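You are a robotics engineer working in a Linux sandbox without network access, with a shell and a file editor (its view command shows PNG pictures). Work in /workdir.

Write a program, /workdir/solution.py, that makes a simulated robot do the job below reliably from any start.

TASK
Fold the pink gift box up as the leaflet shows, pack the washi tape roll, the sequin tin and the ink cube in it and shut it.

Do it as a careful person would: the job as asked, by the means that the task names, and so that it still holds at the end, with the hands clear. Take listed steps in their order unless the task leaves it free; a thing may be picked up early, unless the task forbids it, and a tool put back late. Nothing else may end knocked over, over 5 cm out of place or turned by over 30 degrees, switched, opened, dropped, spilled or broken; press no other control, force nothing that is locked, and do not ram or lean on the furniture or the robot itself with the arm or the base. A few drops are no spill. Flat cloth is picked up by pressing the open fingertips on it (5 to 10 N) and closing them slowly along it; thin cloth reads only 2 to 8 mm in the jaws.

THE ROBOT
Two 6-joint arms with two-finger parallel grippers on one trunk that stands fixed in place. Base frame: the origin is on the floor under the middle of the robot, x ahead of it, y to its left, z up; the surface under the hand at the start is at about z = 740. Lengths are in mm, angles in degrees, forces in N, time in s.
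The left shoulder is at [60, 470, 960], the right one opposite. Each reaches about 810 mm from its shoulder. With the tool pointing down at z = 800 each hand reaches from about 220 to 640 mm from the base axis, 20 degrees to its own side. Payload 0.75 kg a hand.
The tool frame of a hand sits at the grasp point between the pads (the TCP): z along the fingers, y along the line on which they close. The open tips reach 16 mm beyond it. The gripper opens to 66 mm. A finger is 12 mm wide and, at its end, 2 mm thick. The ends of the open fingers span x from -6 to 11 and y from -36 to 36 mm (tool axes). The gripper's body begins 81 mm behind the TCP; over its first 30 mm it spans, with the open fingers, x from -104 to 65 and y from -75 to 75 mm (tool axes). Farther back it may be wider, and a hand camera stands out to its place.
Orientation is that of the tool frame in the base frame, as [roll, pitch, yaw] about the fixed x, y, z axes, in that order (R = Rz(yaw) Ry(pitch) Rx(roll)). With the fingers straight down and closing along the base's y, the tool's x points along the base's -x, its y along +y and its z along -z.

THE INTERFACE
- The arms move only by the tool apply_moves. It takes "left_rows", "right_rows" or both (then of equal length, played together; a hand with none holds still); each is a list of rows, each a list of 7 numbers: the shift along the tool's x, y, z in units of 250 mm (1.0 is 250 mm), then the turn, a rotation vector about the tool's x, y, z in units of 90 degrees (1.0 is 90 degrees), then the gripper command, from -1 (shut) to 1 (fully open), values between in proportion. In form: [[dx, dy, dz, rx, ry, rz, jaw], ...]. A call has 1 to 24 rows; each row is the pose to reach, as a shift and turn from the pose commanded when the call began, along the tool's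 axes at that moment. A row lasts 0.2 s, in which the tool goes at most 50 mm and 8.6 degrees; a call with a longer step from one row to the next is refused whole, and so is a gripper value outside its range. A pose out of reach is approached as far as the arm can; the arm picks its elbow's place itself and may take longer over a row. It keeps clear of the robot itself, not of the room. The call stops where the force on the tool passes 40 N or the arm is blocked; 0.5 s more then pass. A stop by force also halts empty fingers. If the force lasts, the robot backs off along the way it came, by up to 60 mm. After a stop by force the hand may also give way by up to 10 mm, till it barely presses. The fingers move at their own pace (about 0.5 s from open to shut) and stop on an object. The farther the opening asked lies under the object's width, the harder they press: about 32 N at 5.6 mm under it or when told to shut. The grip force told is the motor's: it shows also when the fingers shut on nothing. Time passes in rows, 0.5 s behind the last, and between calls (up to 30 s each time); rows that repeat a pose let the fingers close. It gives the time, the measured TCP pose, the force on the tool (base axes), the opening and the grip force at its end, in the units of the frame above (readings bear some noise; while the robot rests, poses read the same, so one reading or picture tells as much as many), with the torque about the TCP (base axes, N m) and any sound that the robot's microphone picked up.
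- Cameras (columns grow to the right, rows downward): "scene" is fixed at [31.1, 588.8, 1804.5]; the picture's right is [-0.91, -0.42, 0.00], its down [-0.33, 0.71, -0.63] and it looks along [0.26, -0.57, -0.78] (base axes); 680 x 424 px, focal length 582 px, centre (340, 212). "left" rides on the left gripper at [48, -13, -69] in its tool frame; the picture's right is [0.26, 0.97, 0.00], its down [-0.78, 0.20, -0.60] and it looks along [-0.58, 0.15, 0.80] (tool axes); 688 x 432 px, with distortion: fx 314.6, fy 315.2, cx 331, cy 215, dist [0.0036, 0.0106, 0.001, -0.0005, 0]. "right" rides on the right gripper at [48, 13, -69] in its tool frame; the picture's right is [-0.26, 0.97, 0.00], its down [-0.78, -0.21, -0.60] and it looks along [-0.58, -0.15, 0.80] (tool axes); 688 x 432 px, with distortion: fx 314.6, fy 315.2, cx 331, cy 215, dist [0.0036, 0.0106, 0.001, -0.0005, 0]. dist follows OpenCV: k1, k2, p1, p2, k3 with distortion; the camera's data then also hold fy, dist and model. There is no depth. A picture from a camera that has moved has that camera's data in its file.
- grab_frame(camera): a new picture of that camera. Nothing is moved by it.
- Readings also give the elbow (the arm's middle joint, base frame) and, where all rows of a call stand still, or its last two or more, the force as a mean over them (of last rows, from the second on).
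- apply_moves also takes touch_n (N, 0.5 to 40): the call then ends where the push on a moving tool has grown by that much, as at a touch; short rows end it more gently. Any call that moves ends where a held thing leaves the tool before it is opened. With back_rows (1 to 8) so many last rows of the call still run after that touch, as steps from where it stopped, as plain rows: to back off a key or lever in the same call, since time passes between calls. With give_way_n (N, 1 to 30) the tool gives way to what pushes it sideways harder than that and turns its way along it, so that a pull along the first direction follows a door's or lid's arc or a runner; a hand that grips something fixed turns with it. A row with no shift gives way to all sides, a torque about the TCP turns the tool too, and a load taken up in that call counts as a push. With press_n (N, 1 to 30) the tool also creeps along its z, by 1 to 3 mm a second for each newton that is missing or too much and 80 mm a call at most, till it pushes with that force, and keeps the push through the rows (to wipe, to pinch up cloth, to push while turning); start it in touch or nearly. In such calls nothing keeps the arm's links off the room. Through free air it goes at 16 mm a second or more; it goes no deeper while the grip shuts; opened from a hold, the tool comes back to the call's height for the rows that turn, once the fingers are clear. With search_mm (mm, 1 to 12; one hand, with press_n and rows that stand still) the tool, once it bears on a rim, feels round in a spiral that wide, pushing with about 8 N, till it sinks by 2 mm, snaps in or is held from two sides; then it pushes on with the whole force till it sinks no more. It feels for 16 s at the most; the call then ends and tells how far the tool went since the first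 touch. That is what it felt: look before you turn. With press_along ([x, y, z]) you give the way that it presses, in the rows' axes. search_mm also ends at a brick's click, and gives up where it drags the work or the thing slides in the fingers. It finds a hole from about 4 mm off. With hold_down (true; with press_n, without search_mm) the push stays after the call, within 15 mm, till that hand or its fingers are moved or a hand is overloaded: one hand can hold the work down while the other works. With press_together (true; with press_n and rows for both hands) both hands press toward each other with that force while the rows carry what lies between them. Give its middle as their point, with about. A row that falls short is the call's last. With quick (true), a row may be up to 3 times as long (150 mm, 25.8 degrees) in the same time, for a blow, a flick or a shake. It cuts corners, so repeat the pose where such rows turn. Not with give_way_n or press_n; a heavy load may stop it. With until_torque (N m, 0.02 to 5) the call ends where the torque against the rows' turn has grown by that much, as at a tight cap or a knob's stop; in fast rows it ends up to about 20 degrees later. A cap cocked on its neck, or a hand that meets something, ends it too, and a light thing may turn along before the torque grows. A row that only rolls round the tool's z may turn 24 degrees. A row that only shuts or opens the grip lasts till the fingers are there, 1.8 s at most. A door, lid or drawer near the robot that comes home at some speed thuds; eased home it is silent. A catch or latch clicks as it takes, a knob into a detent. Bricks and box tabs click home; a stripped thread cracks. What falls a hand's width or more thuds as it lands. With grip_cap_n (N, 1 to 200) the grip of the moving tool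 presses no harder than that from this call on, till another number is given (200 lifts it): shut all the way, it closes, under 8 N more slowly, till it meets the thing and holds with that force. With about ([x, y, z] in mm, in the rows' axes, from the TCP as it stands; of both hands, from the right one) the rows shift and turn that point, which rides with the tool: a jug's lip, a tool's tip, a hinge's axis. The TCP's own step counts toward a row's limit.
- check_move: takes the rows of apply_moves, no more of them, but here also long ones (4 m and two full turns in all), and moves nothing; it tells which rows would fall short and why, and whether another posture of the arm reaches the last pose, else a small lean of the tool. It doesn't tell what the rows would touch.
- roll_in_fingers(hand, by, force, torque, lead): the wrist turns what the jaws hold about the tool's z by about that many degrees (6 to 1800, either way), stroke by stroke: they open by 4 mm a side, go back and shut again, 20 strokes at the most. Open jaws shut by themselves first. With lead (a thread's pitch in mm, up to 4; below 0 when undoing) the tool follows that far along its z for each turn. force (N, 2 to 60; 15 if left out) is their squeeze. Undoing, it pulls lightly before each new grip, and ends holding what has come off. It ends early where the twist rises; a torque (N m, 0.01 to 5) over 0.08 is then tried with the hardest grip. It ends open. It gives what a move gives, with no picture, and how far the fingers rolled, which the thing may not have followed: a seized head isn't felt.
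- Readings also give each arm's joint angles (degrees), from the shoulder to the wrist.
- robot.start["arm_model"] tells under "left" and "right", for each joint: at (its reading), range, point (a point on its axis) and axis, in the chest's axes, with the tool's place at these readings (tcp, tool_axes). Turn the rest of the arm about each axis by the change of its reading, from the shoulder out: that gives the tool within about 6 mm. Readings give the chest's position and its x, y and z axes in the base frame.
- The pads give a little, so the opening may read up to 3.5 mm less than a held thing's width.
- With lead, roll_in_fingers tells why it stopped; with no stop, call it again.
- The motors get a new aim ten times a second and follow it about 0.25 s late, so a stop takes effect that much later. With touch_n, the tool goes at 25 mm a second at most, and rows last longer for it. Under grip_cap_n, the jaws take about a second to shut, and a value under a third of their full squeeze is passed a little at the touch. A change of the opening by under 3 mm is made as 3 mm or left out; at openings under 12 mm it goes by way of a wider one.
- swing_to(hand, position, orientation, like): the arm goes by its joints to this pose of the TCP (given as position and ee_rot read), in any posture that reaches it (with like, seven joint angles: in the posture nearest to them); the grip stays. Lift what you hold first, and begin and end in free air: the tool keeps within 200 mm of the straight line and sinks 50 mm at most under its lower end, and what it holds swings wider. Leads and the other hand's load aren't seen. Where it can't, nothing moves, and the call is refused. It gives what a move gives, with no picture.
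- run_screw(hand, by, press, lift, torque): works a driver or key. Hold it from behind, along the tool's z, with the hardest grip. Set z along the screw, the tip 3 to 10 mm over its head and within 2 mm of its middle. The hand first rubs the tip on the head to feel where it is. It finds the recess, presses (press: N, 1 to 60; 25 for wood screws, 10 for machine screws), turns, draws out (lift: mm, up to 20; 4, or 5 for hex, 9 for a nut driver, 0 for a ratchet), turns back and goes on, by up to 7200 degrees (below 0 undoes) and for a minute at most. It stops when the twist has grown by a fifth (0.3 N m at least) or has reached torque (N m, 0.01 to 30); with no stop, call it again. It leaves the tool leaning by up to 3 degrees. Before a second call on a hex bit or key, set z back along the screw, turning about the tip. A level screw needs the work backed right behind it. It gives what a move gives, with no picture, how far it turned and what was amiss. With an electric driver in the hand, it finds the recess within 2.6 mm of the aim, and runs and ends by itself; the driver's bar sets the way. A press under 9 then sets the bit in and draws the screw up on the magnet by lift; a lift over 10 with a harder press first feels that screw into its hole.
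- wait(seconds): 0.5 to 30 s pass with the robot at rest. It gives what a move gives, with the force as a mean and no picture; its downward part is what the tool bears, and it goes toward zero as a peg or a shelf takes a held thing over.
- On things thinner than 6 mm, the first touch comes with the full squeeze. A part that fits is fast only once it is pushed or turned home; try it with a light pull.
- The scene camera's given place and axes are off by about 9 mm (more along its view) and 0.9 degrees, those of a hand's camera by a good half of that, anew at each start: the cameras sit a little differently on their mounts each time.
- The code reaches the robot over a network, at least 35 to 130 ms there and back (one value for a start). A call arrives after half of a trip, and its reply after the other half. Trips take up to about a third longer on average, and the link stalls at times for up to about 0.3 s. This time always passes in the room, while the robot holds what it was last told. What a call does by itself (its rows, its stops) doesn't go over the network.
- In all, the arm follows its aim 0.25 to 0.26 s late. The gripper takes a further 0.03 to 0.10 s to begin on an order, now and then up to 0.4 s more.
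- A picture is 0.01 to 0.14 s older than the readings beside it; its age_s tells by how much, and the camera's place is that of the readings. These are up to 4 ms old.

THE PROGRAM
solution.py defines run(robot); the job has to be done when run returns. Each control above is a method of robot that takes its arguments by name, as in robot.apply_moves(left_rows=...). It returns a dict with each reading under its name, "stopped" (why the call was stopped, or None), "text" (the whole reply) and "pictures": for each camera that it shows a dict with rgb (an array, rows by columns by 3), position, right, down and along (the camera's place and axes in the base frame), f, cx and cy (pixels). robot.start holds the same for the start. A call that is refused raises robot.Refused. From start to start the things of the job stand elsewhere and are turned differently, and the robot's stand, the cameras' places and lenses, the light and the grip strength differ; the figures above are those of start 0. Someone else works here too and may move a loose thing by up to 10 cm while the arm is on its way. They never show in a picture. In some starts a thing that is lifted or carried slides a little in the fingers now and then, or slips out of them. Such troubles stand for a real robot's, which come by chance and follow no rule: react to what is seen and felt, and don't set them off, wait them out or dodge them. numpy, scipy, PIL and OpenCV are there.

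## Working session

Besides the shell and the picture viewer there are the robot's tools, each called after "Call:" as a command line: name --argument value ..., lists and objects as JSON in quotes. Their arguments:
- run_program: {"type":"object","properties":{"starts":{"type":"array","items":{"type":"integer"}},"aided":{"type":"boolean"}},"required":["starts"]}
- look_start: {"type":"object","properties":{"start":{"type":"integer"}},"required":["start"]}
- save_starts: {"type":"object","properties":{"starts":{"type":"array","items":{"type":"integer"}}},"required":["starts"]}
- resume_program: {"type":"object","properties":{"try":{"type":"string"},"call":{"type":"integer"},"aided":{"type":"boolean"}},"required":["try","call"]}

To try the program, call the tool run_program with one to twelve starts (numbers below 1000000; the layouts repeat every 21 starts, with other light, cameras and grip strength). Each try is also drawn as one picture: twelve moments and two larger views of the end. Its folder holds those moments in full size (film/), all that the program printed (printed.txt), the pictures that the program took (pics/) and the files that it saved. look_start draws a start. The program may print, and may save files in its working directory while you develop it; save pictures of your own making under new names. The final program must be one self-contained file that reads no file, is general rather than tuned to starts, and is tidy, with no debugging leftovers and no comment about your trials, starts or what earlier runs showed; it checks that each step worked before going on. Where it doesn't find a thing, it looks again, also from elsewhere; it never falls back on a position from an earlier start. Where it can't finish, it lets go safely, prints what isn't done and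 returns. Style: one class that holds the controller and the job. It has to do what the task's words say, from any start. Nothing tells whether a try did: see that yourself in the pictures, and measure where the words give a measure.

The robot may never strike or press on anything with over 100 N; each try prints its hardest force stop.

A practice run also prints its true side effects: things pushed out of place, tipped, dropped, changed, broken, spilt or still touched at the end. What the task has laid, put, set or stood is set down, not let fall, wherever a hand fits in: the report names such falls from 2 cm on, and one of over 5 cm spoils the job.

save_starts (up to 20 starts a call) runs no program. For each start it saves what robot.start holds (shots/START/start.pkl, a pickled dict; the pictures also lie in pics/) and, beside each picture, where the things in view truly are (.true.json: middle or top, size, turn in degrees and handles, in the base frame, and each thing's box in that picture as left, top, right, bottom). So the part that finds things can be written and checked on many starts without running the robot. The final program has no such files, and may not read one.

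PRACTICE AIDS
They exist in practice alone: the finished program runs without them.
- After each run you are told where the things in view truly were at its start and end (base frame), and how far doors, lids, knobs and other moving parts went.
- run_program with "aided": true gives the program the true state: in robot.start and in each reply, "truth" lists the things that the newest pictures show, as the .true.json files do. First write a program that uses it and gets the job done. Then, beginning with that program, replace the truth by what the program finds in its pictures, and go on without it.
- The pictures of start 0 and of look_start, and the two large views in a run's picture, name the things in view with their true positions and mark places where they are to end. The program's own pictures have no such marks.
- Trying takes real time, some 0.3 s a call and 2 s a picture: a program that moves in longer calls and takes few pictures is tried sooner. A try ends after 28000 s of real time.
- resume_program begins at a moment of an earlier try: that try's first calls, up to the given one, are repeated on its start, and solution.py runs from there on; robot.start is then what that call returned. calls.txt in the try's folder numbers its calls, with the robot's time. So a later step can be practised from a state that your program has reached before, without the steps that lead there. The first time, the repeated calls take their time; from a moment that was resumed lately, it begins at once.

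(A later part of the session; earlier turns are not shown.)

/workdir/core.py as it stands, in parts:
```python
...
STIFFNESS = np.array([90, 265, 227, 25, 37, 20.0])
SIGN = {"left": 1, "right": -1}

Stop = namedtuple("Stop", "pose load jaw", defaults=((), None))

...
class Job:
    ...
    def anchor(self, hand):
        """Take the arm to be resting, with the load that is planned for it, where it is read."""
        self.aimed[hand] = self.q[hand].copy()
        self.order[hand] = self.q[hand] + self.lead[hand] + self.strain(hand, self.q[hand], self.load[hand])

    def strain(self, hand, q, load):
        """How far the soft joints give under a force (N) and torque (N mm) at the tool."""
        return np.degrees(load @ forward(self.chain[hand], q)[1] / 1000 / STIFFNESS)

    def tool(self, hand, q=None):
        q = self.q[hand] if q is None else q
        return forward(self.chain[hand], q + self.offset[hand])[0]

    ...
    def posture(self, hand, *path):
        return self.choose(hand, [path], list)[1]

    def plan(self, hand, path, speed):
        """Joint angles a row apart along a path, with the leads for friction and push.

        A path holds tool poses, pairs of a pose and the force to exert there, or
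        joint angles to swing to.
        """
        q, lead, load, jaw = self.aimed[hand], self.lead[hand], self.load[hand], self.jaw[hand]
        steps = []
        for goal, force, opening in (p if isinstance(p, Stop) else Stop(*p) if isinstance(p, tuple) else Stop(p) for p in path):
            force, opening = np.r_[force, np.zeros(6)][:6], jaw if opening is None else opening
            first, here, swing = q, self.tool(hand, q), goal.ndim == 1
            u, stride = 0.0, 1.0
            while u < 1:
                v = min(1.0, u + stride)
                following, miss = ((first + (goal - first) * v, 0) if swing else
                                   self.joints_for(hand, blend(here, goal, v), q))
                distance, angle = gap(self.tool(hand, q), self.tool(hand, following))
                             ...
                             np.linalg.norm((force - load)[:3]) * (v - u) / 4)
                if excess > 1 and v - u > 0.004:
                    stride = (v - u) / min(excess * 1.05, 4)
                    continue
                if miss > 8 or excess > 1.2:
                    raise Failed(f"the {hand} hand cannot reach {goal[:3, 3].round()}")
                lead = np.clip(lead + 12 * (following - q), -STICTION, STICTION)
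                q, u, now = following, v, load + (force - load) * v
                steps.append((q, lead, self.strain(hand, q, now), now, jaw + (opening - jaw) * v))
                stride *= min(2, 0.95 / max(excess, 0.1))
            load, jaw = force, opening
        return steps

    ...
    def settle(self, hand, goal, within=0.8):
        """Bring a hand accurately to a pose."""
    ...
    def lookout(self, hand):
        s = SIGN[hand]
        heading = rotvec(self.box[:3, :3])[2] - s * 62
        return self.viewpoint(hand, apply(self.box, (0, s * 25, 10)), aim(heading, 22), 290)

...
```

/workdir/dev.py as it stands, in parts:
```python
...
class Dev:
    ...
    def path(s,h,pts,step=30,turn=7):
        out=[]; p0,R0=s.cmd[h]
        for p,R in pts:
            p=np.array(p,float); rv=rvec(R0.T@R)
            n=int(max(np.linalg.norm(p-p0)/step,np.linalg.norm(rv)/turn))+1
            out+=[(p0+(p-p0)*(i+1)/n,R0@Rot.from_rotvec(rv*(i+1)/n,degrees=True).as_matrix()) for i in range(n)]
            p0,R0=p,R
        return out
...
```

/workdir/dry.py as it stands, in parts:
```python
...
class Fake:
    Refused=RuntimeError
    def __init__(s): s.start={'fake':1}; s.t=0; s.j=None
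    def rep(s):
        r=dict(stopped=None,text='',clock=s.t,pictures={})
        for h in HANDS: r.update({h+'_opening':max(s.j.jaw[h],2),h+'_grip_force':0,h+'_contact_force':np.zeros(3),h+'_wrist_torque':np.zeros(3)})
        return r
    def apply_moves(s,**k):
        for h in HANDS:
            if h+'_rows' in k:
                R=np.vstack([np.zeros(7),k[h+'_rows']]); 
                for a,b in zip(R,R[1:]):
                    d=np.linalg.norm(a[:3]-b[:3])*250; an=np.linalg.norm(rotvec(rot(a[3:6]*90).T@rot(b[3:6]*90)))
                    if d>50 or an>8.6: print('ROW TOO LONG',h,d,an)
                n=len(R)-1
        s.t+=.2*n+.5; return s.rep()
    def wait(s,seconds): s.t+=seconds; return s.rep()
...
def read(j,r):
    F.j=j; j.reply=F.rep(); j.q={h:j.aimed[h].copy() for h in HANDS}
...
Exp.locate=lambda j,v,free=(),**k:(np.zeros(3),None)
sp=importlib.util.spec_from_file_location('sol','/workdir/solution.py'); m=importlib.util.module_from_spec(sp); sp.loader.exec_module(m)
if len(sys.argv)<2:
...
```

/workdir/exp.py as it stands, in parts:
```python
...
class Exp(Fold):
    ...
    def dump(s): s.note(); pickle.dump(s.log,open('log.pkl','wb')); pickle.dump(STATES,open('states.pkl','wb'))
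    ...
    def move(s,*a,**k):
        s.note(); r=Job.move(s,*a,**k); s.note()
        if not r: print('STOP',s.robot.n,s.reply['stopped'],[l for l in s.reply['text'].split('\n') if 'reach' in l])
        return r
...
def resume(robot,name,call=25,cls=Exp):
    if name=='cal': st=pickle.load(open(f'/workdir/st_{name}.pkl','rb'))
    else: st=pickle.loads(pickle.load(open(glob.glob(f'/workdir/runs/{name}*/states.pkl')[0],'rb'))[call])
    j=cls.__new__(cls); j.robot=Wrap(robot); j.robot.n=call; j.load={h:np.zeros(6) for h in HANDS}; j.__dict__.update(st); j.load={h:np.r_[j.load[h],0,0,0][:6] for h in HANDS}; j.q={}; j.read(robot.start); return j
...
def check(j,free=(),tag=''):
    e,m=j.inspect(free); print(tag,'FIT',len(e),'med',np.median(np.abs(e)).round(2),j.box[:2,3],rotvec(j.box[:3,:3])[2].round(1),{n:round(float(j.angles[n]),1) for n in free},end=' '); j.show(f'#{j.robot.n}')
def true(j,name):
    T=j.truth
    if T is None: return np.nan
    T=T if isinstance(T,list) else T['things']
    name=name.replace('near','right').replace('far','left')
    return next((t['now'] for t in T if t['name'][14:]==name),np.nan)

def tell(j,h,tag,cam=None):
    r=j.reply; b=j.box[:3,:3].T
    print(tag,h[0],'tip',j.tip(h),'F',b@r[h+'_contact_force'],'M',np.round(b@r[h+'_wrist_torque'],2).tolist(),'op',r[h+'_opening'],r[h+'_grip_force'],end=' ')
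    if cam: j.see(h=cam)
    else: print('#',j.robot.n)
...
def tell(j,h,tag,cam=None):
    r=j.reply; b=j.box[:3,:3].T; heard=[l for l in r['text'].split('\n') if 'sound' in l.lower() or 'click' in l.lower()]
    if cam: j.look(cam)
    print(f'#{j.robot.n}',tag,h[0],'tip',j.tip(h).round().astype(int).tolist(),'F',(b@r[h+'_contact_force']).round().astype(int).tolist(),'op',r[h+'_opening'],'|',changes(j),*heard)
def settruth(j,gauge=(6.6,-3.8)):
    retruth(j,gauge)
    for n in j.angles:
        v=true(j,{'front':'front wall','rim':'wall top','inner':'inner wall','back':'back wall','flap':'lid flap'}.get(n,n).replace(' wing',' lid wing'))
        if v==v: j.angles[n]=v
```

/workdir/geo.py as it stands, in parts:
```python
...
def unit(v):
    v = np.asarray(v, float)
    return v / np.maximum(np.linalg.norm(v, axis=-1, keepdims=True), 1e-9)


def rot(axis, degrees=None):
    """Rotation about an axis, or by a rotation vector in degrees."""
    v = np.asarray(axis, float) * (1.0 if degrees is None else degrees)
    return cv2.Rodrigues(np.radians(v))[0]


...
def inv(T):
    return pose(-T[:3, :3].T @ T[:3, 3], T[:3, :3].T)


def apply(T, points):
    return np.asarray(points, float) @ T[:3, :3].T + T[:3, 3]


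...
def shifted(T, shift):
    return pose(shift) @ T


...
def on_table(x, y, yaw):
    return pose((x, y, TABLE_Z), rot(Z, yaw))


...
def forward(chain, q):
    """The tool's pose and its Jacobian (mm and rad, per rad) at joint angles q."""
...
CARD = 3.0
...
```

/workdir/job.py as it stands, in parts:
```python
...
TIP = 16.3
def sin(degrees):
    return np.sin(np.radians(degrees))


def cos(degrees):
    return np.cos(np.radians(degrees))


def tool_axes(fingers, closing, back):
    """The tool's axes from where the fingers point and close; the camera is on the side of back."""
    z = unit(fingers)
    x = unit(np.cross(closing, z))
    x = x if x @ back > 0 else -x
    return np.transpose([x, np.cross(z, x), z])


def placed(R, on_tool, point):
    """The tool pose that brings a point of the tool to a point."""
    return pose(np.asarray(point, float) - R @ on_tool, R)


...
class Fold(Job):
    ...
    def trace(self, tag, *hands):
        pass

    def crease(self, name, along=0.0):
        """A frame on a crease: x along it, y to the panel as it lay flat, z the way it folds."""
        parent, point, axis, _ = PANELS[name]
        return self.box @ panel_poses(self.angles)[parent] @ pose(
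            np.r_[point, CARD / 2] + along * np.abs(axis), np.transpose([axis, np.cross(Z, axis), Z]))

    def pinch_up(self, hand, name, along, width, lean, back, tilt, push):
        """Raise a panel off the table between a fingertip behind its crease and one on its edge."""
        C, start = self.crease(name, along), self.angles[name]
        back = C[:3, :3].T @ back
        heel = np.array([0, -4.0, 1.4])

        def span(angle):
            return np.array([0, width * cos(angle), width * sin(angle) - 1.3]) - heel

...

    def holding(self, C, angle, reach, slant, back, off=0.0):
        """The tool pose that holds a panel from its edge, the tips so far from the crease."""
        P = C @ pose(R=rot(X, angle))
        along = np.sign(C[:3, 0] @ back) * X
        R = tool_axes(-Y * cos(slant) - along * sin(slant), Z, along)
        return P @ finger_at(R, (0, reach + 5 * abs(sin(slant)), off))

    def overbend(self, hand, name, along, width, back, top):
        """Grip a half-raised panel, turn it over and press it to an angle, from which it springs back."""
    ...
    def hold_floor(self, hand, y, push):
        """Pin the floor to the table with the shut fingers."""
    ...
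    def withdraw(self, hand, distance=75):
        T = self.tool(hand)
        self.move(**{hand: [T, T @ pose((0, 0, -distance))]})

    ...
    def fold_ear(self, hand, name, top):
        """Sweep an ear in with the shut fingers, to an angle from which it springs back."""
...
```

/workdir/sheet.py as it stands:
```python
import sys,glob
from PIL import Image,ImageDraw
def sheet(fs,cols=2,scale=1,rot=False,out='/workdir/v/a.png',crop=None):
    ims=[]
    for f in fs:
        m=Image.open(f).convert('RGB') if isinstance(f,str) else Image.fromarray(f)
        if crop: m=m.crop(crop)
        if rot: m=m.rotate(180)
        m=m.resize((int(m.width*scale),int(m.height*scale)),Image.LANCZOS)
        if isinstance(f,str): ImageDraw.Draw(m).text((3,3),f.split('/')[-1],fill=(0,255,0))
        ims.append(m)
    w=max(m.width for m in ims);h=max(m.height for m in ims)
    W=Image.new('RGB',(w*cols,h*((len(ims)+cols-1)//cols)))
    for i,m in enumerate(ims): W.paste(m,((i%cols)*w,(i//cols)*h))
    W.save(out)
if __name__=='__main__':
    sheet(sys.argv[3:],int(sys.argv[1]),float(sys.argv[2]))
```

```bash
cd /workdir
python - <<'E'
s=open('/workdir/job.py').read()
a=s.index("    def pinch_up("); b=s.index("    def holding(")
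s=s[:a]+'''    def pinch_up(self, hand, name, along, width, lean, back, tilt):
        """Raise a panel off the table between a fingertip behind its crease and one on its edge."""
        C = self.crease(name, along)
        back = C[:3, :3].T @ back
        heel, wide, rest = np.array([0, -4.0, CARD / 2]), width + 4, 0.62 * (tilt - 11)

        def at(angle, out=0.0, height=0.0):
            span = rot(X, angle) @ (0, width, -CARD / 2) - heel
            R = tool_axes(np.cross(unit(span), X) * cos(lean) - np.sign(back[0]) * X * sin(lean), span, back)
            finger = (3 + 5 * np.clip(lean / 10, -1, 1), -np.sign(R[:, 1] @ span) * np.linalg.norm(span) / 2, TIP)
            return C @ placed(R, finger, heel + (0, out, height + width * max(-sin(angle), 0)))

        def pressed(angle, push, inward, out=0.0):
            T, force = at(angle, out), C[:3, :3] @ (0, -inward, -push)
            bearing = heel + np.interp(angle, (-2, 2), (wide, 0)) * Y
            twist = np.cross(apply(C, bearing) - T[:3, 3], force) + np.clip(angle, 0, 20) * 6 * C[:3, 0]
            return Stop(T, np.r_[force, twist])

        self.move(**{hand: [Stop(self.posture(hand, at(-3, 6, 60), at(0), at(tilt)), jaw=wide), at(-3, 6, 7)]})
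        self.settle(hand, at(-3, 6, 4))
        self.move(speed=25, **{hand: [pressed(-3, 3, 0, 6), pressed(-3, 3, 2, 0), pressed(-3, 3, 6, -1)]})
        self.trace("edge", hand)
        self.move(speed=25, **{hand: [pressed(-2, 8, 6), pressed(0, 14, 6), pressed(3, 14, 6)]})
        self.trace("heel", hand)
        self.move(jaw={hand: 0}, rest=5, options=dict(grip_cap_n=8), **{hand: [pressed(3, 14, 6)]})
        self.trace("shut", hand)
        for part in np.array_split(np.linspace(8, tilt, 9), 3):
            self.move(speed=80, **{hand: [pressed(a, 14, 6 * cos(a)) for a in part]})
            self.trace("up", hand)
        held = self.reply[hand + "_opening"] > width - 10
        if held:
            self.read(self.robot.wait(seconds=4))
            self.move(speed=90, **{hand: [pressed(a, 12, 4) for a in np.linspace(tilt, rest + 4, 4)]})
            self.angles[name] = rest
        self.move(speed=90, **{hand: [Stop(at(rest, 3, 2), jaw=wide + 12), at(rest - 8, 3, 65)]})
        return held

'''+s[b:]
open('/workdir/job.py','w').write(s)
E
cat > solution.py <<'E'
import sys; sys.path.insert(0,'/workdir')
from exp import *
def run(robot):
    j=resume(robot,'037',72)
    try: go(j)
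    finally: j.dump()
def go(j):
    fake=j.robot.start.get('fake')
    j.trace=lambda t,*hs:[tell(j,k,t,'scene') for k in hs]
    def peek(h):
        j.move(**{h:[Stop(j.posture(h,j.lookout(h)),jaw=66)]}); tell(j,h,'peek',h); settruth(j)
    j.box=on_table(428.6,56.2,6.3); j.angles.update({'near side':87,'near front ear':-10,'near back ear':-10})
    h='left'; name='far side'
    back=j.box[:3,1]; j.moving=(name,)
    if not j.pinch_up(h,name,35,45,20,back,62): return
    peek(h)
    j.overbend(h,name,42,45,back,152); peek(h)
    if j.angles[name]<70: return
    j.angles.update({'far front ear':-10,'far back ear':-10})
    j.withdraw('right')
    j.trace=lambda *a:0
    for hand,other,end,top in (('left','right','front',140),('right','left','back',156)):
        j.move(**{hand:[j.posture(hand,j.lookout(hand))]})
        j.hold_floor(other,-SIGN[hand]*40,14)
        for side in ('near','far'):
            j.moving=(f'{side} {end} ear',)
            j.fold_ear(hand,f'{side} {end} ear',top); peek(hand)
            if true(j,f'{side} {end} ear')<30: return
        j.withdraw(other)
    check(j)
E
python dry.py
```

```text
dry ok 20
```

```bash
cd /workdir && python - <<'E'
s=open('dry.py').read()
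s=s.replace("h+'_opening':max(s.j.jaw[h],2)","h+'_opening':45 if s.cap<20 and s.j.jaw[h]<12 else max(s.j.jaw[h],2)").replace("s.t=0; s.j=None","s.t=0; s.j=None; s.cap=200")
s=s.replace("    def apply_moves(s,**k):\n","    def apply_moves(s,**k):\n        s.cap=k.get('grip_cap_n',s.cap)\n")
open('dry.py','w').write(s)
E
python dry.py
```

```text
! far side slant 38 [  22.3   62.2   46.6 -135.2  -72.2  111.9]
dry ok 163
```

Call:
resume_program --try "037_start3" --call 72 --aided true

```text
start 3: the program ran to its end; ended at 166 s after 18 calls; force stops 0; side effects: gift box lid is still touched; picture: runs/038_start3/film.png
truly, at the start (base frame, mm): pink gift box middle [416.0, 35.0, 741.0], turned 179.0 degrees; washi tape roll middle [380.0, -333.0, 750.0], turned -89.0 degrees; pink gift box inside top [416.0, 33.0, 743.0], turned 179.0 degrees; sequin tin middle [453.0, -317.0, 750.0], turned -84.0 degrees; ink cube middle [537.0, -336.0, 750.0], turned -82.0 degrees; pink gift box right side middle [312.0, 37.0, 741.0], turned to 0.0 degrees (shut 90.0, open 0.0); price board middle [409.0, -487.0, 777.0], turned -90.0 degrees; ball nut middle [329.0, -455.0, 752.0], turned -90.0 degrees; pink gift box right front ear middle [314.0, 134.0, 741.0], turned to -0.0 degrees (shut 90.0, open 0.0); pink gift box lid flap middle [411.0, -233.0, 741.0], turned to 0.0 degrees (shut 90.0, open 0.0); pink gift box front wall middle [418.0, 129.0, 741.0], turned to -0.0 degrees (shut 90.0, open 0.0); pink gift box right back ear middle [310.0, -57.0, 741.0], turned to 0.0 degrees (shut 90.0, open 0.0); header sign middle [489.0, -487.0, 779.0], turned -90.0 degrees; pink gift box wall top middle [419.0, 155.0, 741.0], turned to -0.0 degrees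 (shut 90.0, open 0.0); pink gift box back wall middle [414.0, -59.0, 741.0], turned to -0.0 degrees (shut 90.0, open 0.0); stand post middle [574.0, -452.0, 835.0], turned -90.0 degrees
truly, at the end (base frame, mm): pink gift box middle [420.0, 60.0, 741.0], turned -173.0 degrees; washi tape roll middle [380.0, -333.0, 750.0], turned -89.0 degrees; pink gift box inside top [421.0, 58.0, 743.0], turned -173.0 degrees; sequin tin middle [453.0, -317.0, 750.0], turned -84.0 degrees; ink cube middle [537.0, -336.0, 750.0], turned -82.0 degrees; pink gift box lid middle [442.0, -122.0, 741.0], turned to 0.1 degrees (shut 90.0, open 0.0); pink gift box lid flap middle [453.0, -206.0, 742.0], turned to 0.3 degrees (shut 90.0, open 0.0); pink gift box back wall middle [432.0, -34.0, 741.0], turned to -0.1 degrees (shut 90.0, open 0.0); pink gift box right lid wing middle [349.0, -136.0, 742.0], turned to 0.7 degrees (shut 90.0, open 0.0); pink gift box left side middle [524.0, 72.0, 743.0], turned to 4.8 degrees (shut 90.0, open 0.0); pink gift box left lid wing middle [536.0, -114.0, 742.0], turned to 0.2 degrees (shut 90.0, open 0.0); pink gift box left front ear middle [512.0, 168.0, 744.0], turned to 1.0 degrees (shut 90.0, open 0.0); pink gift box right back ear middle [345.0, -43.0, 764.0], turned to -10.5 degrees (shut 90.0, open 0.0); pink gift box left back ear middle [535.0, -21.0, 743.0], turned to 0.1 degrees (shut 90.0, open 0.0); pink gift box front wall middle [409.0, 153.0, 742.0], turned to 0.0 degrees (shut 90.0, open 0.0); pink gift box wall top middle [406.0, 179.0, 742.0], turned to 0.3 degrees (shut 90.0, open 0.0)
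truly, parts that move: pink gift box right side turns from 90 (shut) to 0 (open) degrees: 0 at the start, 0 to 147 on the way, 87.2 at the end; pink gift box right front ear turns from 90 (shut) to 0 (open) degrees: -0 at the start, -24.9 to 0.1 on the way, -10.3 at the end; pink gift box lid flap turns from 90 (shut) to 0 (open) degrees: 0 at the start, 0 to 0.3 on the way, 0.3 at the end; pink gift box front wall turns from 90 (shut) to 0 (open) degrees: -0 at the start, -0 to 0.5 on the way, 0 at the end; pink gift box right back ear turns from 90 (shut) to 0 (open) degrees: 0 at the start, -25.3 to 0 on the way, -10.5 at the end; pink gift box wall top turns from 90 (shut) to 0 (open) degrees: -0 at the start, -0 to 0.3 on the way, 0.3 at the end; pink gift box back wall turns from 90 (shut) to 0 (open) degrees: -0 at the start, -1.9 to 0.1 on the way, -0.1 at the end; pink gift box right lid wing turns from 90 (shut) to 0 (open) degrees: 0.6 at the start, 0.6 to 0.7 on the way, 0.7 at the end
#79 edge l tip [100, 34, 5] F [13, -3, -1] op 49.6 | nBE=-10 box(420, 60, 7, 0)
#81 heel l tip [98, 36, 4] F [12, -5, 10] op 49.3 | fS=2 box(419, 60, 7, 0)
#83 shut l tip [98, 36, 4] F [9, -3, 8] op 49.0 |  box(418, 60, 7, 0)
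#85 up l tip [96, 37, 11] F [10, -3, 12] op 48.2 | fS=20
#87 up l tip [80, 32, 7] F [0, 0, 0] op 0.0 | fS=5 box(420, 59, 7, 0)
#89 up l tip [76, 29, 9] F [-1, 2, 22] op 0.0 | LID=1 BW=-2 box(420, 60, 7, 0)
```

```bash
cd /workdir && python - <<'E'
s=open('job.py').read()
s=s.replace("options=dict(grip_cap_n=8), **{hand: [pressed(3, 14, 6)]})","options=dict(grip_cap_n=self.cap), **{hand: [pressed(3, 14, 6)]})")
s=s.replace("""        for part in np.array_split(np.linspace(8, tilt, 9), 3):
            self.move(speed=80, **{hand: [pressed(a, 14, 6 * cos(a)) for a in part]})
            self.trace("up", hand)
""","""        for part in np.array_split(np.linspace(8, tilt, 18), 9):
            self.move(speed=50, **{hand: [pressed(a, 14, 6 * cos(a)) for a in part]})
            T = inv(C) @ self.tool(hand); s = np.sign(T[1, 1]); o = self.reply[hand + "_opening"]
            print("tilt", round(part[-1]), "heel", apply(T, (8, -s * o / 2, TIP))[1:], "B", apply(T, (8, s * o / 2, TIP))[1:], "grip", self.reply[hand + "_grip_force"], end=" ")
            self.trace("up", hand)
            if o < 30: break
""")
open('job.py','w').write(s)
s=open('solution.py').read()
s=s.replace("    h='left'; name","    j.cap=13; h='left'; name").replace("j.trace=lambda t,*hs:[tell(j,k,t,'scene') for k in hs]","j.trace=lambda t,*hs:[tell(j,k,t,k if t=='up' else 'scene') for k in hs]")
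open('solution.py','w').write(s)
E
python dry.py
```

```text
! far side slant 38 [  22.3   62.2   46.6 -135.2  -72.2  111.9]
dry ok 168
```

Call:
resume_program --try "037_start3" --call 72 --aided true

```text
start 3: the program ran to its end; ended at 169 s after 24 calls; force stops 0; side effects: gift box lid is still touched; picture: runs/039_start3/film.png
truly, at the start (base frame, mm): pink gift box middle [416.0, 35.0, 741.0], turned 179.0 degrees; washi tape roll middle [380.0, -333.0, 750.0], turned -89.0 degrees; pink gift box inside top [416.0, 33.0, 743.0], turned 179.0 degrees; sequin tin middle [453.0, -317.0, 750.0], turned -84.0 degrees; ink cube middle [537.0, -336.0, 750.0], turned -82.0 degrees; pink gift box right side middle [312.0, 37.0, 741.0], turned to 0.0 degrees (shut 90.0, open 0.0); price board middle [409.0, -487.0, 777.0], turned -90.0 degrees; ball nut middle [329.0, -455.0, 752.0], turned -90.0 degrees; pink gift box right front ear middle [314.0, 134.0, 741.0], turned to -0.0 degrees (shut 90.0, open 0.0); pink gift box lid flap middle [411.0, -233.0, 741.0], turned to 0.0 degrees (shut 90.0, open 0.0); pink gift box front wall middle [418.0, 129.0, 741.0], turned to -0.0 degrees (shut 90.0, open 0.0); pink gift box right back ear middle [310.0, -57.0, 741.0], turned to 0.0 degrees (shut 90.0, open 0.0); header sign middle [489.0, -487.0, 779.0], turned -90.0 degrees; pink gift box wall top middle [419.0, 155.0, 741.0], turned to -0.0 degrees (shut 90.0, open 0.0); pink gift box back wall middle [414.0, -59.0, 741.0], turned to -0.0 degrees (shut 90.0, open 0.0); stand post middle [574.0, -452.0, 835.0], turned -90.0 degrees
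truly, at the end (base frame, mm): pink gift box middle [415.0, 60.0, 742.0], turned -172.0 degrees; washi tape roll middle [380.0, -333.0, 750.0], turned -89.0 degrees; pink gift box inside top [416.0, 58.0, 743.0], turned -172.0 degrees; sequin tin middle [453.0, -317.0, 750.0], turned -84.0 degrees; ink cube middle [537.0, -336.0, 750.0], turned -82.0 degrees; pink gift box lid middle [442.0, -121.0, 741.0], turned to 0.0 degrees (shut 90.0, open 0.0); pink gift box lid flap middle [454.0, -205.0, 742.0], turned to 0.3 degrees (shut 90.0, open 0.0); pink gift box left side middle [518.0, 75.0, 745.0], turned to 9.8 degrees (shut 90.0, open 0.0); pink gift box back wall middle [429.0, -33.0, 741.0], turned to -0.0 degrees (shut 90.0, open 0.0); pink gift box right lid wing middle [349.0, -138.0, 742.0], turned to 0.6 degrees (shut 90.0, open 0.0); pink gift box left lid wing middle [535.0, -111.0, 742.0], turned to 0.2 degrees (shut 90.0, open 0.0); pink gift box left front ear middle [504.0, 171.0, 745.0], turned to 0.1 degrees (shut 90.0, open 0.0); pink gift box right back ear middle [342.0, -45.0, 764.0], turned to -10.5 degrees (shut 90.0, open 0.0); pink gift box left back ear middle [531.0, -18.0, 745.0], turned to 0.1 degrees (shut 90.0, open 0.0); pink gift box front wall middle [402.0, 153.0, 742.0], turned to 0.2 degrees (shut 90.0, open 0.0); pink gift box wall top middle [398.0, 179.0, 742.0], turned to 0.3 degrees (shut 90.0, open 0.0)
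truly, parts that move: pink gift box right side turns from 90 (shut) to 0 (open) degrees: 0 at the start, 0 to 0 on the way, 0 at the end; pink gift box right front ear turns from 90 (shut) to 0 (open) degrees: -0 at the start, -10.3 to -0 on the way, -10.3 at the end; pink gift box lid flap turns from 90 (shut) to 0 (open) degrees: 0 at the start, 0 to 0.3 on the way, 0.3 at the end; pink gift box front wall turns from 90 (shut) to 0 (open) degrees: -0 at the start, -0 to 0.2 on the way, 0.2 at the end; pink gift box right back ear turns from 90 (shut) to 0 (open) degrees: 0 at the start, -10.5 to 0 on the way, -10.5 at the end; pink gift box wall top turns from 90 (shut) to 0 (open) degrees: -0 at the start, -0 to 0.3 on the way, 0.3 at the end; pink gift box back wall turns from 90 (shut) to 0 (open) degrees: -0 at the start, -0.1 to -0 on the way, -0 at the end; pink gift box lid turns from 90 (shut) to 0 (open) degrees: 0.1 at the start, 0 to 0.1 on the way, 0 at the end
#79 edge l tip [100, 34, 5] F [15, -5, -2] op 49.8 | nBE=-10 box(420, 60, 7, 0)
#81 heel l tip [98, 36, 3] F [13, -6, 9] op 50.1 | fS=1 box(419, 60, 7, 0)
#83 shut l tip [98, 36, 3] F [11, -4, 8] op 48.7 | 
tilt 11 heel [-5.2  1.2] B [38.2  5.7] grip 9.2 #85 up l tip [98, 37, 7] F [10, -4, 7] op 43.7 | fS=9 box(416, 60, 8, 0)
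tilt 18 heel [-5.7  1.6] B [36.1 10.1] grip 11.8 #87 up l tip [96, 38, 9] F [12, -6, 7] op 42.6 | fS=14
tilt 24 heel [-6.   1.6] B [34.8 14. ] grip 11.4 #89 up l tip [95, 38, 11] F [10, -5, 9] op 42.6 | fS=20 box(415, 60, 8, 0)
tilt 30 heel [-4.9  2.4] B [33.  18.7] grip 11.8 #91 up l tip [95, 38, 14] F [10, -6, 10] op 41.2 | fS=26
tilt 37 heel [-5.3  2.5] B [30.6 22.8] grip 11.8 #93 up l tip [93, 38, 16] F [4, -2, 13] op 41.2 | fS=32
STOP 94 stopped in row 5 (left hand): the held thing left the tool; the commanded pose is now the measured one []
tilt 43 heel [-0.3  5.7] B [-0.3  5.7] grip 5.9 #95 up l tip [80, 32, 9] F [-1, 1, 1] op 0.0 | fS=10 box(416, 60, 8, 0)
```

```bash
cd /workdir
python - <<'E'
s=open('core.py').read()
s=s.replace('Stop = namedtuple("Stop", "pose load jaw", defaults=((), None))','Stop = namedtuple("Stop", "pose load jaw firm", defaults=((), None, None))')
s=s.replace("for goal, force, opening in (p if isinstance(p, Stop) else Stop(*p) if isinstance(p, tuple) else Stop(p) for p in path):",
 "for goal, force, opening, firm in (p if isinstance(p, Stop) else Stop(p) for p in path):")
s=s.replace("""                steps.append((q, lead, self.strain(hand, q, now), now, jaw + (opening - jaw) * v))
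""","""                strain = self.strain(hand, q, now)
                if firm:
                    push = -self.exerted(hand, q, lead + strain)[2]
                    strain += self.strain(hand, q, np.r_[(push - np.clip(push, *firm)) * Z, 0, 0, 0])
                steps.append((q, lead, strain, now, jaw + (opening - jaw) * v))
""")
s=s.replace('''    def tool(self, hand, q=None):''','''    def exerted(self, hand, q, strain):
        """The force at the tool for which the motors work when the joints give so far."""
        J = forward(self.chain[hand], q)[1] * [[1], [1], [1], [100], [100], [100]]
        return np.linalg.solve(J @ J.T + 100 * np.eye(6), J @ (np.radians(strain) * STIFFNESS * 1000))[:3]

    def tool(self, hand, q=None):''')
open('core.py','w').write(s)
s=open('job.py').read()
s=s.replace("return Stop(T, np.r_[force, twist])\n\n        self.move(**{hand: [Stop(self.posture(hand, at(-3","return Stop(T, np.r_[force, twist], firm=(push + 6, push + 13) if push > 10 else None)\n\n        self.move(**{hand: [Stop(self.posture(hand, at(-3")
s=s.replace("pressed(-3, 3, 2, 0), pressed(-3, 3, 6, -1)]","pressed(-3, 3, 2, 0), pressed(-3, 3, 4.5, -0.5)]")
s=s.replace("[pressed(-2, 8, 6), pressed(0, 14, 6), pressed(3, 14, 6)]","[pressed(-2, 8, 4.5), pressed(0, 15, 4.5), pressed(3, 15, 5)]")
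s=s.replace("**{hand: [pressed(3, 14, 6)]})","**{hand: [pressed(3, 15, 5)]})").replace("pressed(a, 14, 6 * cos(a))","pressed(a, 15, 5 * cos(a))")
s=s.replace("np.array_split(np.linspace(8, tilt, 18), 9)","np.array_split(np.linspace(8, tilt, 12), 4)").replace("[pressed(a, 12, 4) for a in","[pressed(a, 10, 3) for a in")
open('job.py','w').write(s)
s=open('solution.py').read()
s=s.replace("j.cap=13","j.cap=10")
open('solution.py','w').write(s)
E
python dry.py
```

```text
! far side slant 38 [  22.3   62.2   46.6 -135.2  -72.2  111.9]
dry ok 165
```

Call:
resume_program --try "037_start3" --call 72 --aided true

```text
start 3: the program ran to its end; ended at 168 s after 20 calls; force stops 0; side effects: gift box lid is still touched; picture: runs/040_start3/film.png
truly, at the start (base frame, mm): pink gift box middle [416.0, 35.0, 741.0], turned 179.0 degrees; washi tape roll middle [380.0, -333.0, 750.0], turned -89.0 degrees; pink gift box inside top [416.0, 33.0, 743.0], turned 179.0 degrees; sequin tin middle [453.0, -317.0, 750.0], turned -84.0 degrees; ink cube middle [537.0, -336.0, 750.0], turned -82.0 degrees; pink gift box right side middle [312.0, 37.0, 741.0], turned to 0.0 degrees (shut 90.0, open 0.0); price board middle [409.0, -487.0, 777.0], turned -90.0 degrees; ball nut middle [329.0, -455.0, 752.0], turned -90.0 degrees; pink gift box right front ear middle [314.0, 134.0, 741.0], turned to -0.0 degrees (shut 90.0, open 0.0); pink gift box lid flap middle [411.0, -233.0, 741.0], turned to 0.0 degrees (shut 90.0, open 0.0); pink gift box front wall middle [418.0, 129.0, 741.0], turned to -0.0 degrees (shut 90.0, open 0.0); pink gift box right back ear middle [310.0, -57.0, 741.0], turned to 0.0 degrees (shut 90.0, open 0.0); header sign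 middle [489.0, -487.0, 779.0], turned -90.0 degrees; pink gift box wall top middle [419.0, 155.0, 741.0], turned to -0.0 degrees (shut 90.0, open 0.0); pink gift box back wall middle [414.0, -59.0, 741.0], turned to -0.0 degrees (shut 90.0, open 0.0); stand post middle [574.0, -452.0, 835.0], turned -90.0 degrees
truly, at the end (base frame, mm): pink gift box middle [418.0, 60.0, 741.0], turned -173.0 degrees; washi tape roll middle [380.0, -333.0, 750.0], turned -89.0 degrees; pink gift box inside top [419.0, 58.0, 743.0], turned -173.0 degrees; sequin tin middle [453.0, -317.0, 750.0], turned -84.0 degrees; ink cube middle [537.0, -336.0, 750.0], turned -82.0 degrees; pink gift box lid middle [442.0, -122.0, 741.0], turned to 0.0 degrees (shut 90.0, open 0.0); pink gift box lid flap middle [453.0, -206.0, 742.0], turned to 0.3 degrees (shut 90.0, open 0.0); pink gift box left side middle [521.0, 73.0, 748.0], turned to 17.2 degrees (shut 90.0, open 0.0); pink gift box back wall middle [431.0, -34.0, 741.0], turned to -0.0 degrees (shut 90.0, open 0.0); pink gift box right lid wing middle [349.0, -137.0, 742.0], turned to 0.6 degrees (shut 90.0, open 0.0); pink gift box left lid wing middle [536.0, -112.0, 742.0], turned to 0.2 degrees (shut 90.0, open 0.0); pink gift box left front ear middle [508.0, 169.0, 748.0], turned to 0.1 degrees (shut 90.0, open 0.0); pink gift box right back ear middle [344.0, -44.0, 764.0], turned to -10.5 degrees (shut 90.0, open 0.0); pink gift box front wall middle [406.0, 153.0, 742.0], turned to 0.1 degrees (shut 90.0, open 0.0); pink gift box wall top middle [403.0, 179.0, 742.0], turned to 0.3 degrees (shut 90.0, open 0.0); pink gift box inner wall middle [399.0, 204.0, 742.0], turned to -0.0 degrees (shut 90.0, open 0.0)
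truly, parts that move: pink gift box right side turns from 90 (shut) to 0 (open) degrees: 0 at the start, 0 to 0 on the way, 0 at the end; pink gift box right front ear turns from 90 (shut) to 0 (open) degrees: -0 at the start, -10.3 to -0 on the way, -10.3 at the end; pink gift box lid flap turns from 90 (shut) to 0 (open) degrees: 0 at the start, 0 to 0.3 on the way, 0.3 at the end; pink gift box front wall turns from 90 (shut) to 0 (open) degrees: -0 at the start, -0 to 0.1 on the way, 0.1 at the end; pink gift box right back ear turns from 90 (shut) to 0 (open) degrees: 0 at the start, -10.5 to 0 on the way, -10.5 at the end; pink gift box wall top turns from 90 (shut) to 0 (open) degrees: -0 at the start, -0 to 0.3 on the way, 0.3 at the end; pink gift box back wall turns from 90 (shut) to 0 (open) degrees: -0 at the start, -0.1 to -0 on the way, -0 at the end; pink gift box lid turns from 90 (shut) to 0 (open) degrees: 0.1 at the start, 0 to 0.1 on the way, 0 at the end
#79 edge l tip [103, 33, 5] F [14, -7, 0] op 49.3 | nBE=-10 box(422, 60, 6, 0)
#81 heel l tip [100, 37, 4] F [15, -9, 26] op 47.9 | fS=2 box(420, 60, 7, 0)
#83 shut l tip [100, 37, 4] F [13, -7, 24] op 47.9 | 
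tilt 18 heel [-6.   1.6] B [40.4 11.1] grip 8.5 #85 up l tip [98, 38, 9] F [17, -11, 24] op 47.3 | fS=16 box(419, 60, 7, 0)
tilt 33 heel [-6.9  2. ] B [35.1 22. ] grip 7.9 #87 up l tip [95, 38, 15] F [14, -9, 28] op 46.5 | fS=31 box(418, 60, 7, 0)
tilt 47 heel [-2.8  2.2] B [29.8 28.2] grip 9.8 #89 up l tip [94, 37, 18] F [0, 6, 28] op 41.7 | fS=41
STOP 90 stopped in row 7 (left hand): the held thing left the tool; the commanded pose is now the measured one []
tilt 62 heel [0.6 7.1] B [2.5 9.5] grip 0.2 #91 up l tip [82, 33, 11] F [-2, 0, 6] op 3.1 | fS=17 box(419, 60, 7, 0)
```

```bash
cd /workdir && cat > /tmp/p1.py <<'E'
import sys; sys.path.insert(0,'/workdir')
from exp import *
S=pickle.load(open(glob.glob('/workdir/runs/040*/states.pkl')[0],'rb'))
for n in sorted(S):
    st=pickle.loads(S[n]); j=Exp.__new__(Exp); j.__dict__.update(st); h='left'
    B=j.box[:3,:3].T
    print(n,j.aimed[h],np.round(j.lead[h],2).tolist(),'Flead',-B@j.exerted(h,j.aimed[h],j.lead[h]),'Fall',-B@j.exerted(h,j.aimed[h],j.order[h]-j.aimed[h]))
E
python /tmp/p1.py; grep -n "" runs/040_start3/calls.txt | tail -20 | cut -c1-200; python sheet.py 2 0.9 $(ls runs/040_start3/pics/*left.png | tail -4)
```

```text
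72 [ 44.7   2.6 119.3   6.4  38.3 -15.2] [-0.13, -0.8, 0.45, -0.2, -0.2, 0.2] Flead [ 10.8 -13.6  -3.7] Fall [ 10.8 -13.6  -3.7]
73 [ 31.2  60.5  50.4  21.8  66.3 -60.6] [-0.13, 0.8, 0.45, 0.2, -0.2, -0.2] Flead [ 0.1 -0.5  6.7] Fall [ 0.1 -0.5  6.7]
74 [ 31.2  60.7  49.2  21.4  65.9 -60.1] [0.13, -0.8, -0.34, -0.2, -0.2, 0.2] Flead [ 4.  -2.4 -6.4] Fall [ 4.  -2.4 -6.4]
75 [ 31.4  59.9  51.4  21.5  64.8 -60.7] [0.13, -0.8, 0.45, 0.2, -0.2, -0.2] Flead [ 26.2 -19.9  -6.9] Fall [ 26.2 -19.9  -6.9]
76 [ 31.2  59.9  50.5  21.7  65.4 -60.5] [-0.13, 0.8, -0.45, 0.2, 0.2, 0.2] Flead [-26.7  20.1   6.7] Fall [-26.7  20.1   6.7]
77 [ 31.2  60.7  48.9  21.6  66.9 -60.6] [0.01, 0.8, -0.45, -0.2, 0.2, 0.08] Flead [-27.4  21.1   6.7] Fall [-27.4  21.1   6.7]
78 [ 31.7  59.2  53.1  21.9  63.7 -60.9] [0.13, -0.8, 0.45, 0.2, -0.2, -0.2] Flead [ 25.2 -19.3  -7. ] Fall [ 29.7 -19.3  -4. ]
79 [ 31.7  59.2  53.1  21.9  63.7 -60.9] [0.13, -0.8, 0.45, 0.2, -0.2, -0.2] Flead [ 25.2 -19.3  -7. ] Fall [ 29.7 -19.3  -4. ]
80 [ 32.9  55.5  60.5  19.6  55.4 -61.5] [0.13, -0.8, 0.45, -0.2, -0.2, -0.2] Flead [ 21.6 -17.2  -7.1] Fall [ 26.5 -17.1  21. ]
81 [ 32.9  55.5  60.5  19.6  55.4 -61.5] [0.13, -0.8, 0.45, -0.2, -0.2, -0.2] Flead [ 21.6 -17.2  -7.1] Fall [ 26.5 -17.1  21. ]
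82 [ 32.9  55.5  60.5  19.6  55.4 -61.5] [0.13, -0.8, 0.45, -0.2, -0.2, -0.2] Flead [ 21.6 -17.2  -7.1] Fall [ 26.5 -17.1  21. ]
83 [ 32.9  55.5  60.5  19.6  55.4 -61.5] [0.13, -0.8, 0.45, -0.2, -0.2, -0.2] Flead [ 21.6 -17.2  -7.1] Fall [ 26.5 -17.1  21. ]
84 [ 36.4  48.2  75.4  10.7  36.2 -57.8] [0.13, -0.8, 0.45, -0.2, -0.2, 0.2] Flead [ 16.6 -14.3  -7.6] Fall [ 21.3 -14.3  21. ]
85 [ 36.4  48.2  75.4  10.7  36.2 -57.8] [0.13, -0.8, 0.45, -0.2, -0.2, 0.2] Flead [ 16.6 -14.3  -7.6] Fall [ 21.3 -14.3  21. ]
86 [ 40.4  44.   86.7 -14.9  19.4 -35.7] [0.13, -0.8, 0.45, -0.2, -0.2, 0.2] Flead [ 13.7 -13.5  -8.3] Fall [ 17.8 -13.5  21. ]
87 [ 40.4  44.   86.7 -14.9  19.4 -35.7] [0.13, -0.8, 0.45, -0.2, -0.2, 0.2] Flead [ 13.7 -13.5  -8.3] Fall [ 17.8 -13.5  21. ]
88 [ 44.6  43.1  95.  -91.2  17.3  38.1] [0.13, -0.02, 0.45, -0.2, 0.2, 0.2] Flead [ 6.1 -6.5 -1. ] Fall [ 9.4 -6.4 21. ]
89 [ 44.6  43.1  95.  -91.2  17.3  38.1] [0.13, -0.02, 0.45, -0.2, 0.2, 0.2] Flead [ 6.1 -6.5 -1. ] Fall [ 9.4 -6.4 21. ]
90 [  48.6   45.6  100.6 -122.2   31.3   67.5] [0.0, 0.0, 0.0, 0.0, 0.0, 0.0] Flead [0. 0. 0.] Fall [0. 0. 0.]
91 [  48.6   45.6  100.6 -122.2   31.3   67.5] [0.0, 0.0, 0.0, 0.0, 0.0, 0.0] Flead [0. 0. 0.] Fall [0. 0. 0.]
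92 [ 37.5  39.7  79.2   3.8  37.  -52.2] [-0.13, -0.8, -0.45, 0.2, 0.2, -0.2] Flead [ 0.  -1.  -7.5] Fall [ 0.  -1.  -7.5]
73:73 138.9 s apply_moves
74:74 139.9 s apply_moves
75:75 140.9 s apply_moves
76:76 141.9 s apply_moves
77:77 142.9 s apply_moves
78:78 144.7 s apply_moves
79:79 144.8 s grab_frame
80:80 146.8 s apply_moves
81:81 146.9 s grab_frame
82:82 153.5 s apply_moves
83:83 153.6 s grab_frame
84:84 155.7 s apply_moves
85:85 155.8 s grab_frame
86:86 157.8 s apply_moves
87:87 157.9 s grab_frame
88:88 160.7 s apply_moves
89:89 160.8 s grab_frame
90:90 163.2 s apply_moves
91:91 163.3 s grab_frame
92:92 167.7 s apply_moves
```

View /workdir/v/a.png

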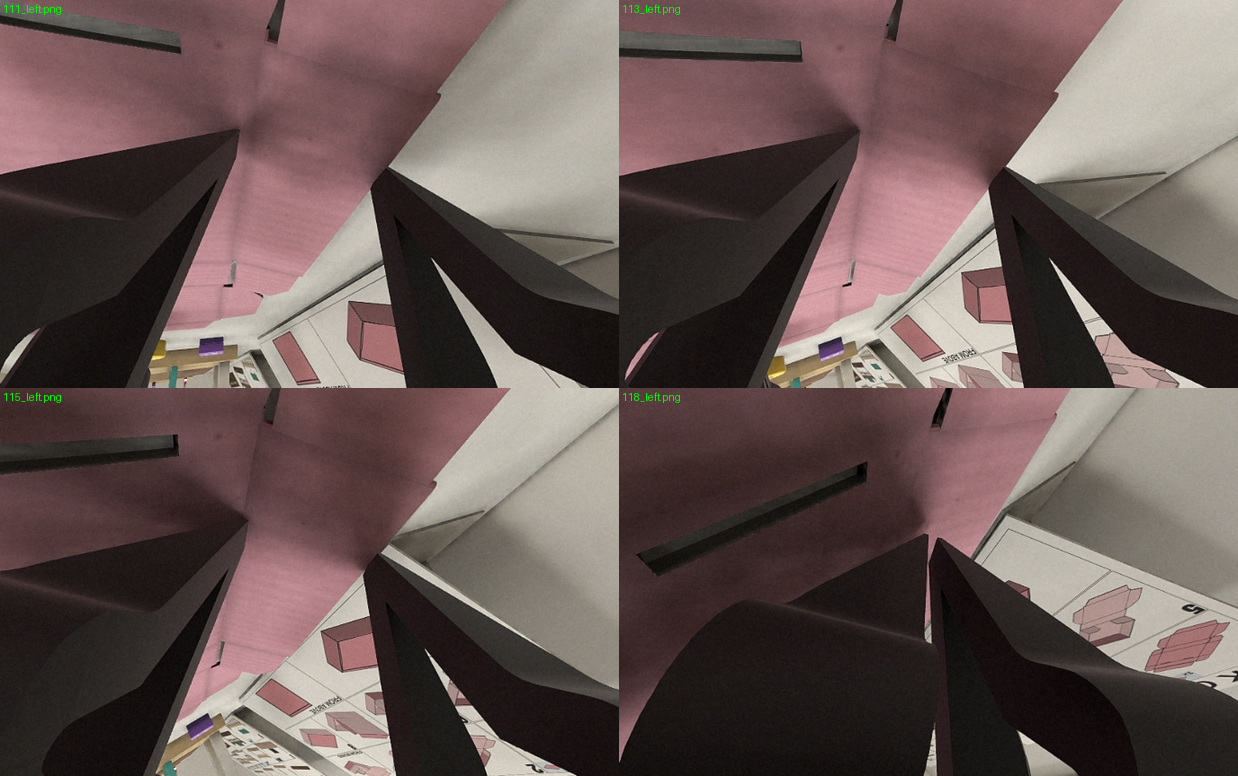

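```bash
cd /workdir
python - <<'E'
s=open('/workdir/job.py').read()
a=s.index("    def pinch_up("); b=s.index("    def holding(")
s=s[:a]+'''    def pinch_up(self, hand, name, along, width, behind, lean, back, tilt):
        """Raise a panel off the table between a fingertip behind its crease and one on its edge."""
        C = self.crease(name, along)
        back = C[:3, :3].T @ back
        heel, wide, rest = np.array([0, -behind, CARD / 2]), width + behind, 0.62 * (tilt - 11)
        corner = 8 if lean else 3

        def at(angle, out=0.0, height=0.0):
            span = rot(X, angle) @ (0, width, -CARD / 2) - heel
            slant = np.interp(angle, (8, 40), (lean, min(lean, 4)))
            R = tool_axes(np.cross(unit(span), X) * cos(slant) - np.sign(back[0]) * X * sin(slant), span, back)
            finger = (corner, -np.sign(R[:, 1] @ span) * np.linalg.norm(span) / 2, TIP)
            return C @ placed(R, finger, heel + (0, out, height + width * max(-sin(angle), 0)))

        def pressed(angle, push, inward, out=0.0):
            T, force = at(angle, out), C[:3, :3] @ (0, -inward, -push)
            bearing = heel + np.interp(angle, (-2, 2), (wide, 0)) * Y
            twist = np.cross(apply(C, bearing) - T[:3, 3], force) + np.clip(angle, 0, 20) * 6 * C[:3, 0]
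            return Stop(T, np.r_[force, twist], firm=(push + 6, push + 13) if push > 10 else None)

        self.move(**{hand: [Stop(self.posture(hand, at(-3, 6, 60), at(0), at(tilt)), jaw=wide), at(-3, 6, 7)]})
        self.settle(hand, at(-3, 6, 4))
        self.move(speed=25, **{hand: [pressed(-3, 3, 0, 6), pressed(-3, 3, 2, 0), pressed(-3, 3, 4, 0)]})
        self.trace("edge", hand)
        self.move(speed=25, **{hand: [pressed(-2, 8, 4), pressed(0, 15, 4), pressed(3, 15, 4)]})
        self.move(jaw={hand: 0}, rest=5, options=dict(grip_cap_n=10), **{hand: [pressed(3, 15, 4)]})
        self.trace("shut", hand)
        felt = (self.tool(hand) - at(3))[:3, 3] * (1, 1, 0)
        C = shifted(C, felt)
        self.anchor(hand)
        for part in np.array_split(np.linspace(8, tilt, 12), 4):
            self.move(speed=60, **{hand: [pressed(a, 15, 3, -a / 40) for a in part]})
            T = inv(C) @ self.tool(hand); s = np.sign(T[1, 1]); o = self.reply[hand + "_opening"]
            print("tilt", round(part[-1]), "heel", apply(T, (corner, -s * o / 2, TIP))[1:], "grip", self.reply[hand + "_grip_force"], end=" ")
            self.trace("up", hand)
        held = self.reply[hand + "_opening"] > width - 10
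        if held:
            self.read(self.robot.wait(seconds=4))
            self.move(speed=90, **{hand: [pressed(a, 10, 2, -1) for a in np.linspace(tilt, rest + 4, 4)]})
            self.angles[name] = rest
        self.move(speed=90, **{hand: [Stop(at(rest, 0, 2), jaw=wide + 12), at(rest - 8, 0, 65)]})
        return held

'''+s[b:]
open('/workdir/job.py','w').write(s)
s=open('/workdir/solution.py').read()
s=s.replace("j.pinch_up(h,name,35,45,20,back,62)","j.pinch_up(h,name,35,45,8,20,back,62)").replace("k if t=='up' else 'scene'","'scene'")
open('/workdir/solution.py','w').write(s)
E
grep -n "def anchor" -A4 core.py; python dry.py
```

```text
41:    def anchor(self, hand):
42-        """Take the arm to be resting, with the load that is planned for it, where it is read."""
43-        self.aimed[hand] = self.q[hand].copy()
44-        self.order[hand] = self.q[hand] + self.lead[hand] + self.strain(hand, self.q[hand], self.load[hand])
45-
! far side slant 38 [  22.3   62.2   46.6 -135.2  -72.2  111.9]
dry ok 162
```

```bash
cd /workdir && python - <<'E'
s=open('/workdir/job.py').read()
s=s.replace("""        C = shifted(C, felt)
        self.anchor(hand)
""","""        C = shifted(C, felt)
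""")
open('/workdir/job.py','w').write(s)
E
python dry.py
```

```text
! far side slant 38 [  22.3   62.2   46.6 -135.2  -72.2  111.9]
dry ok 162
```

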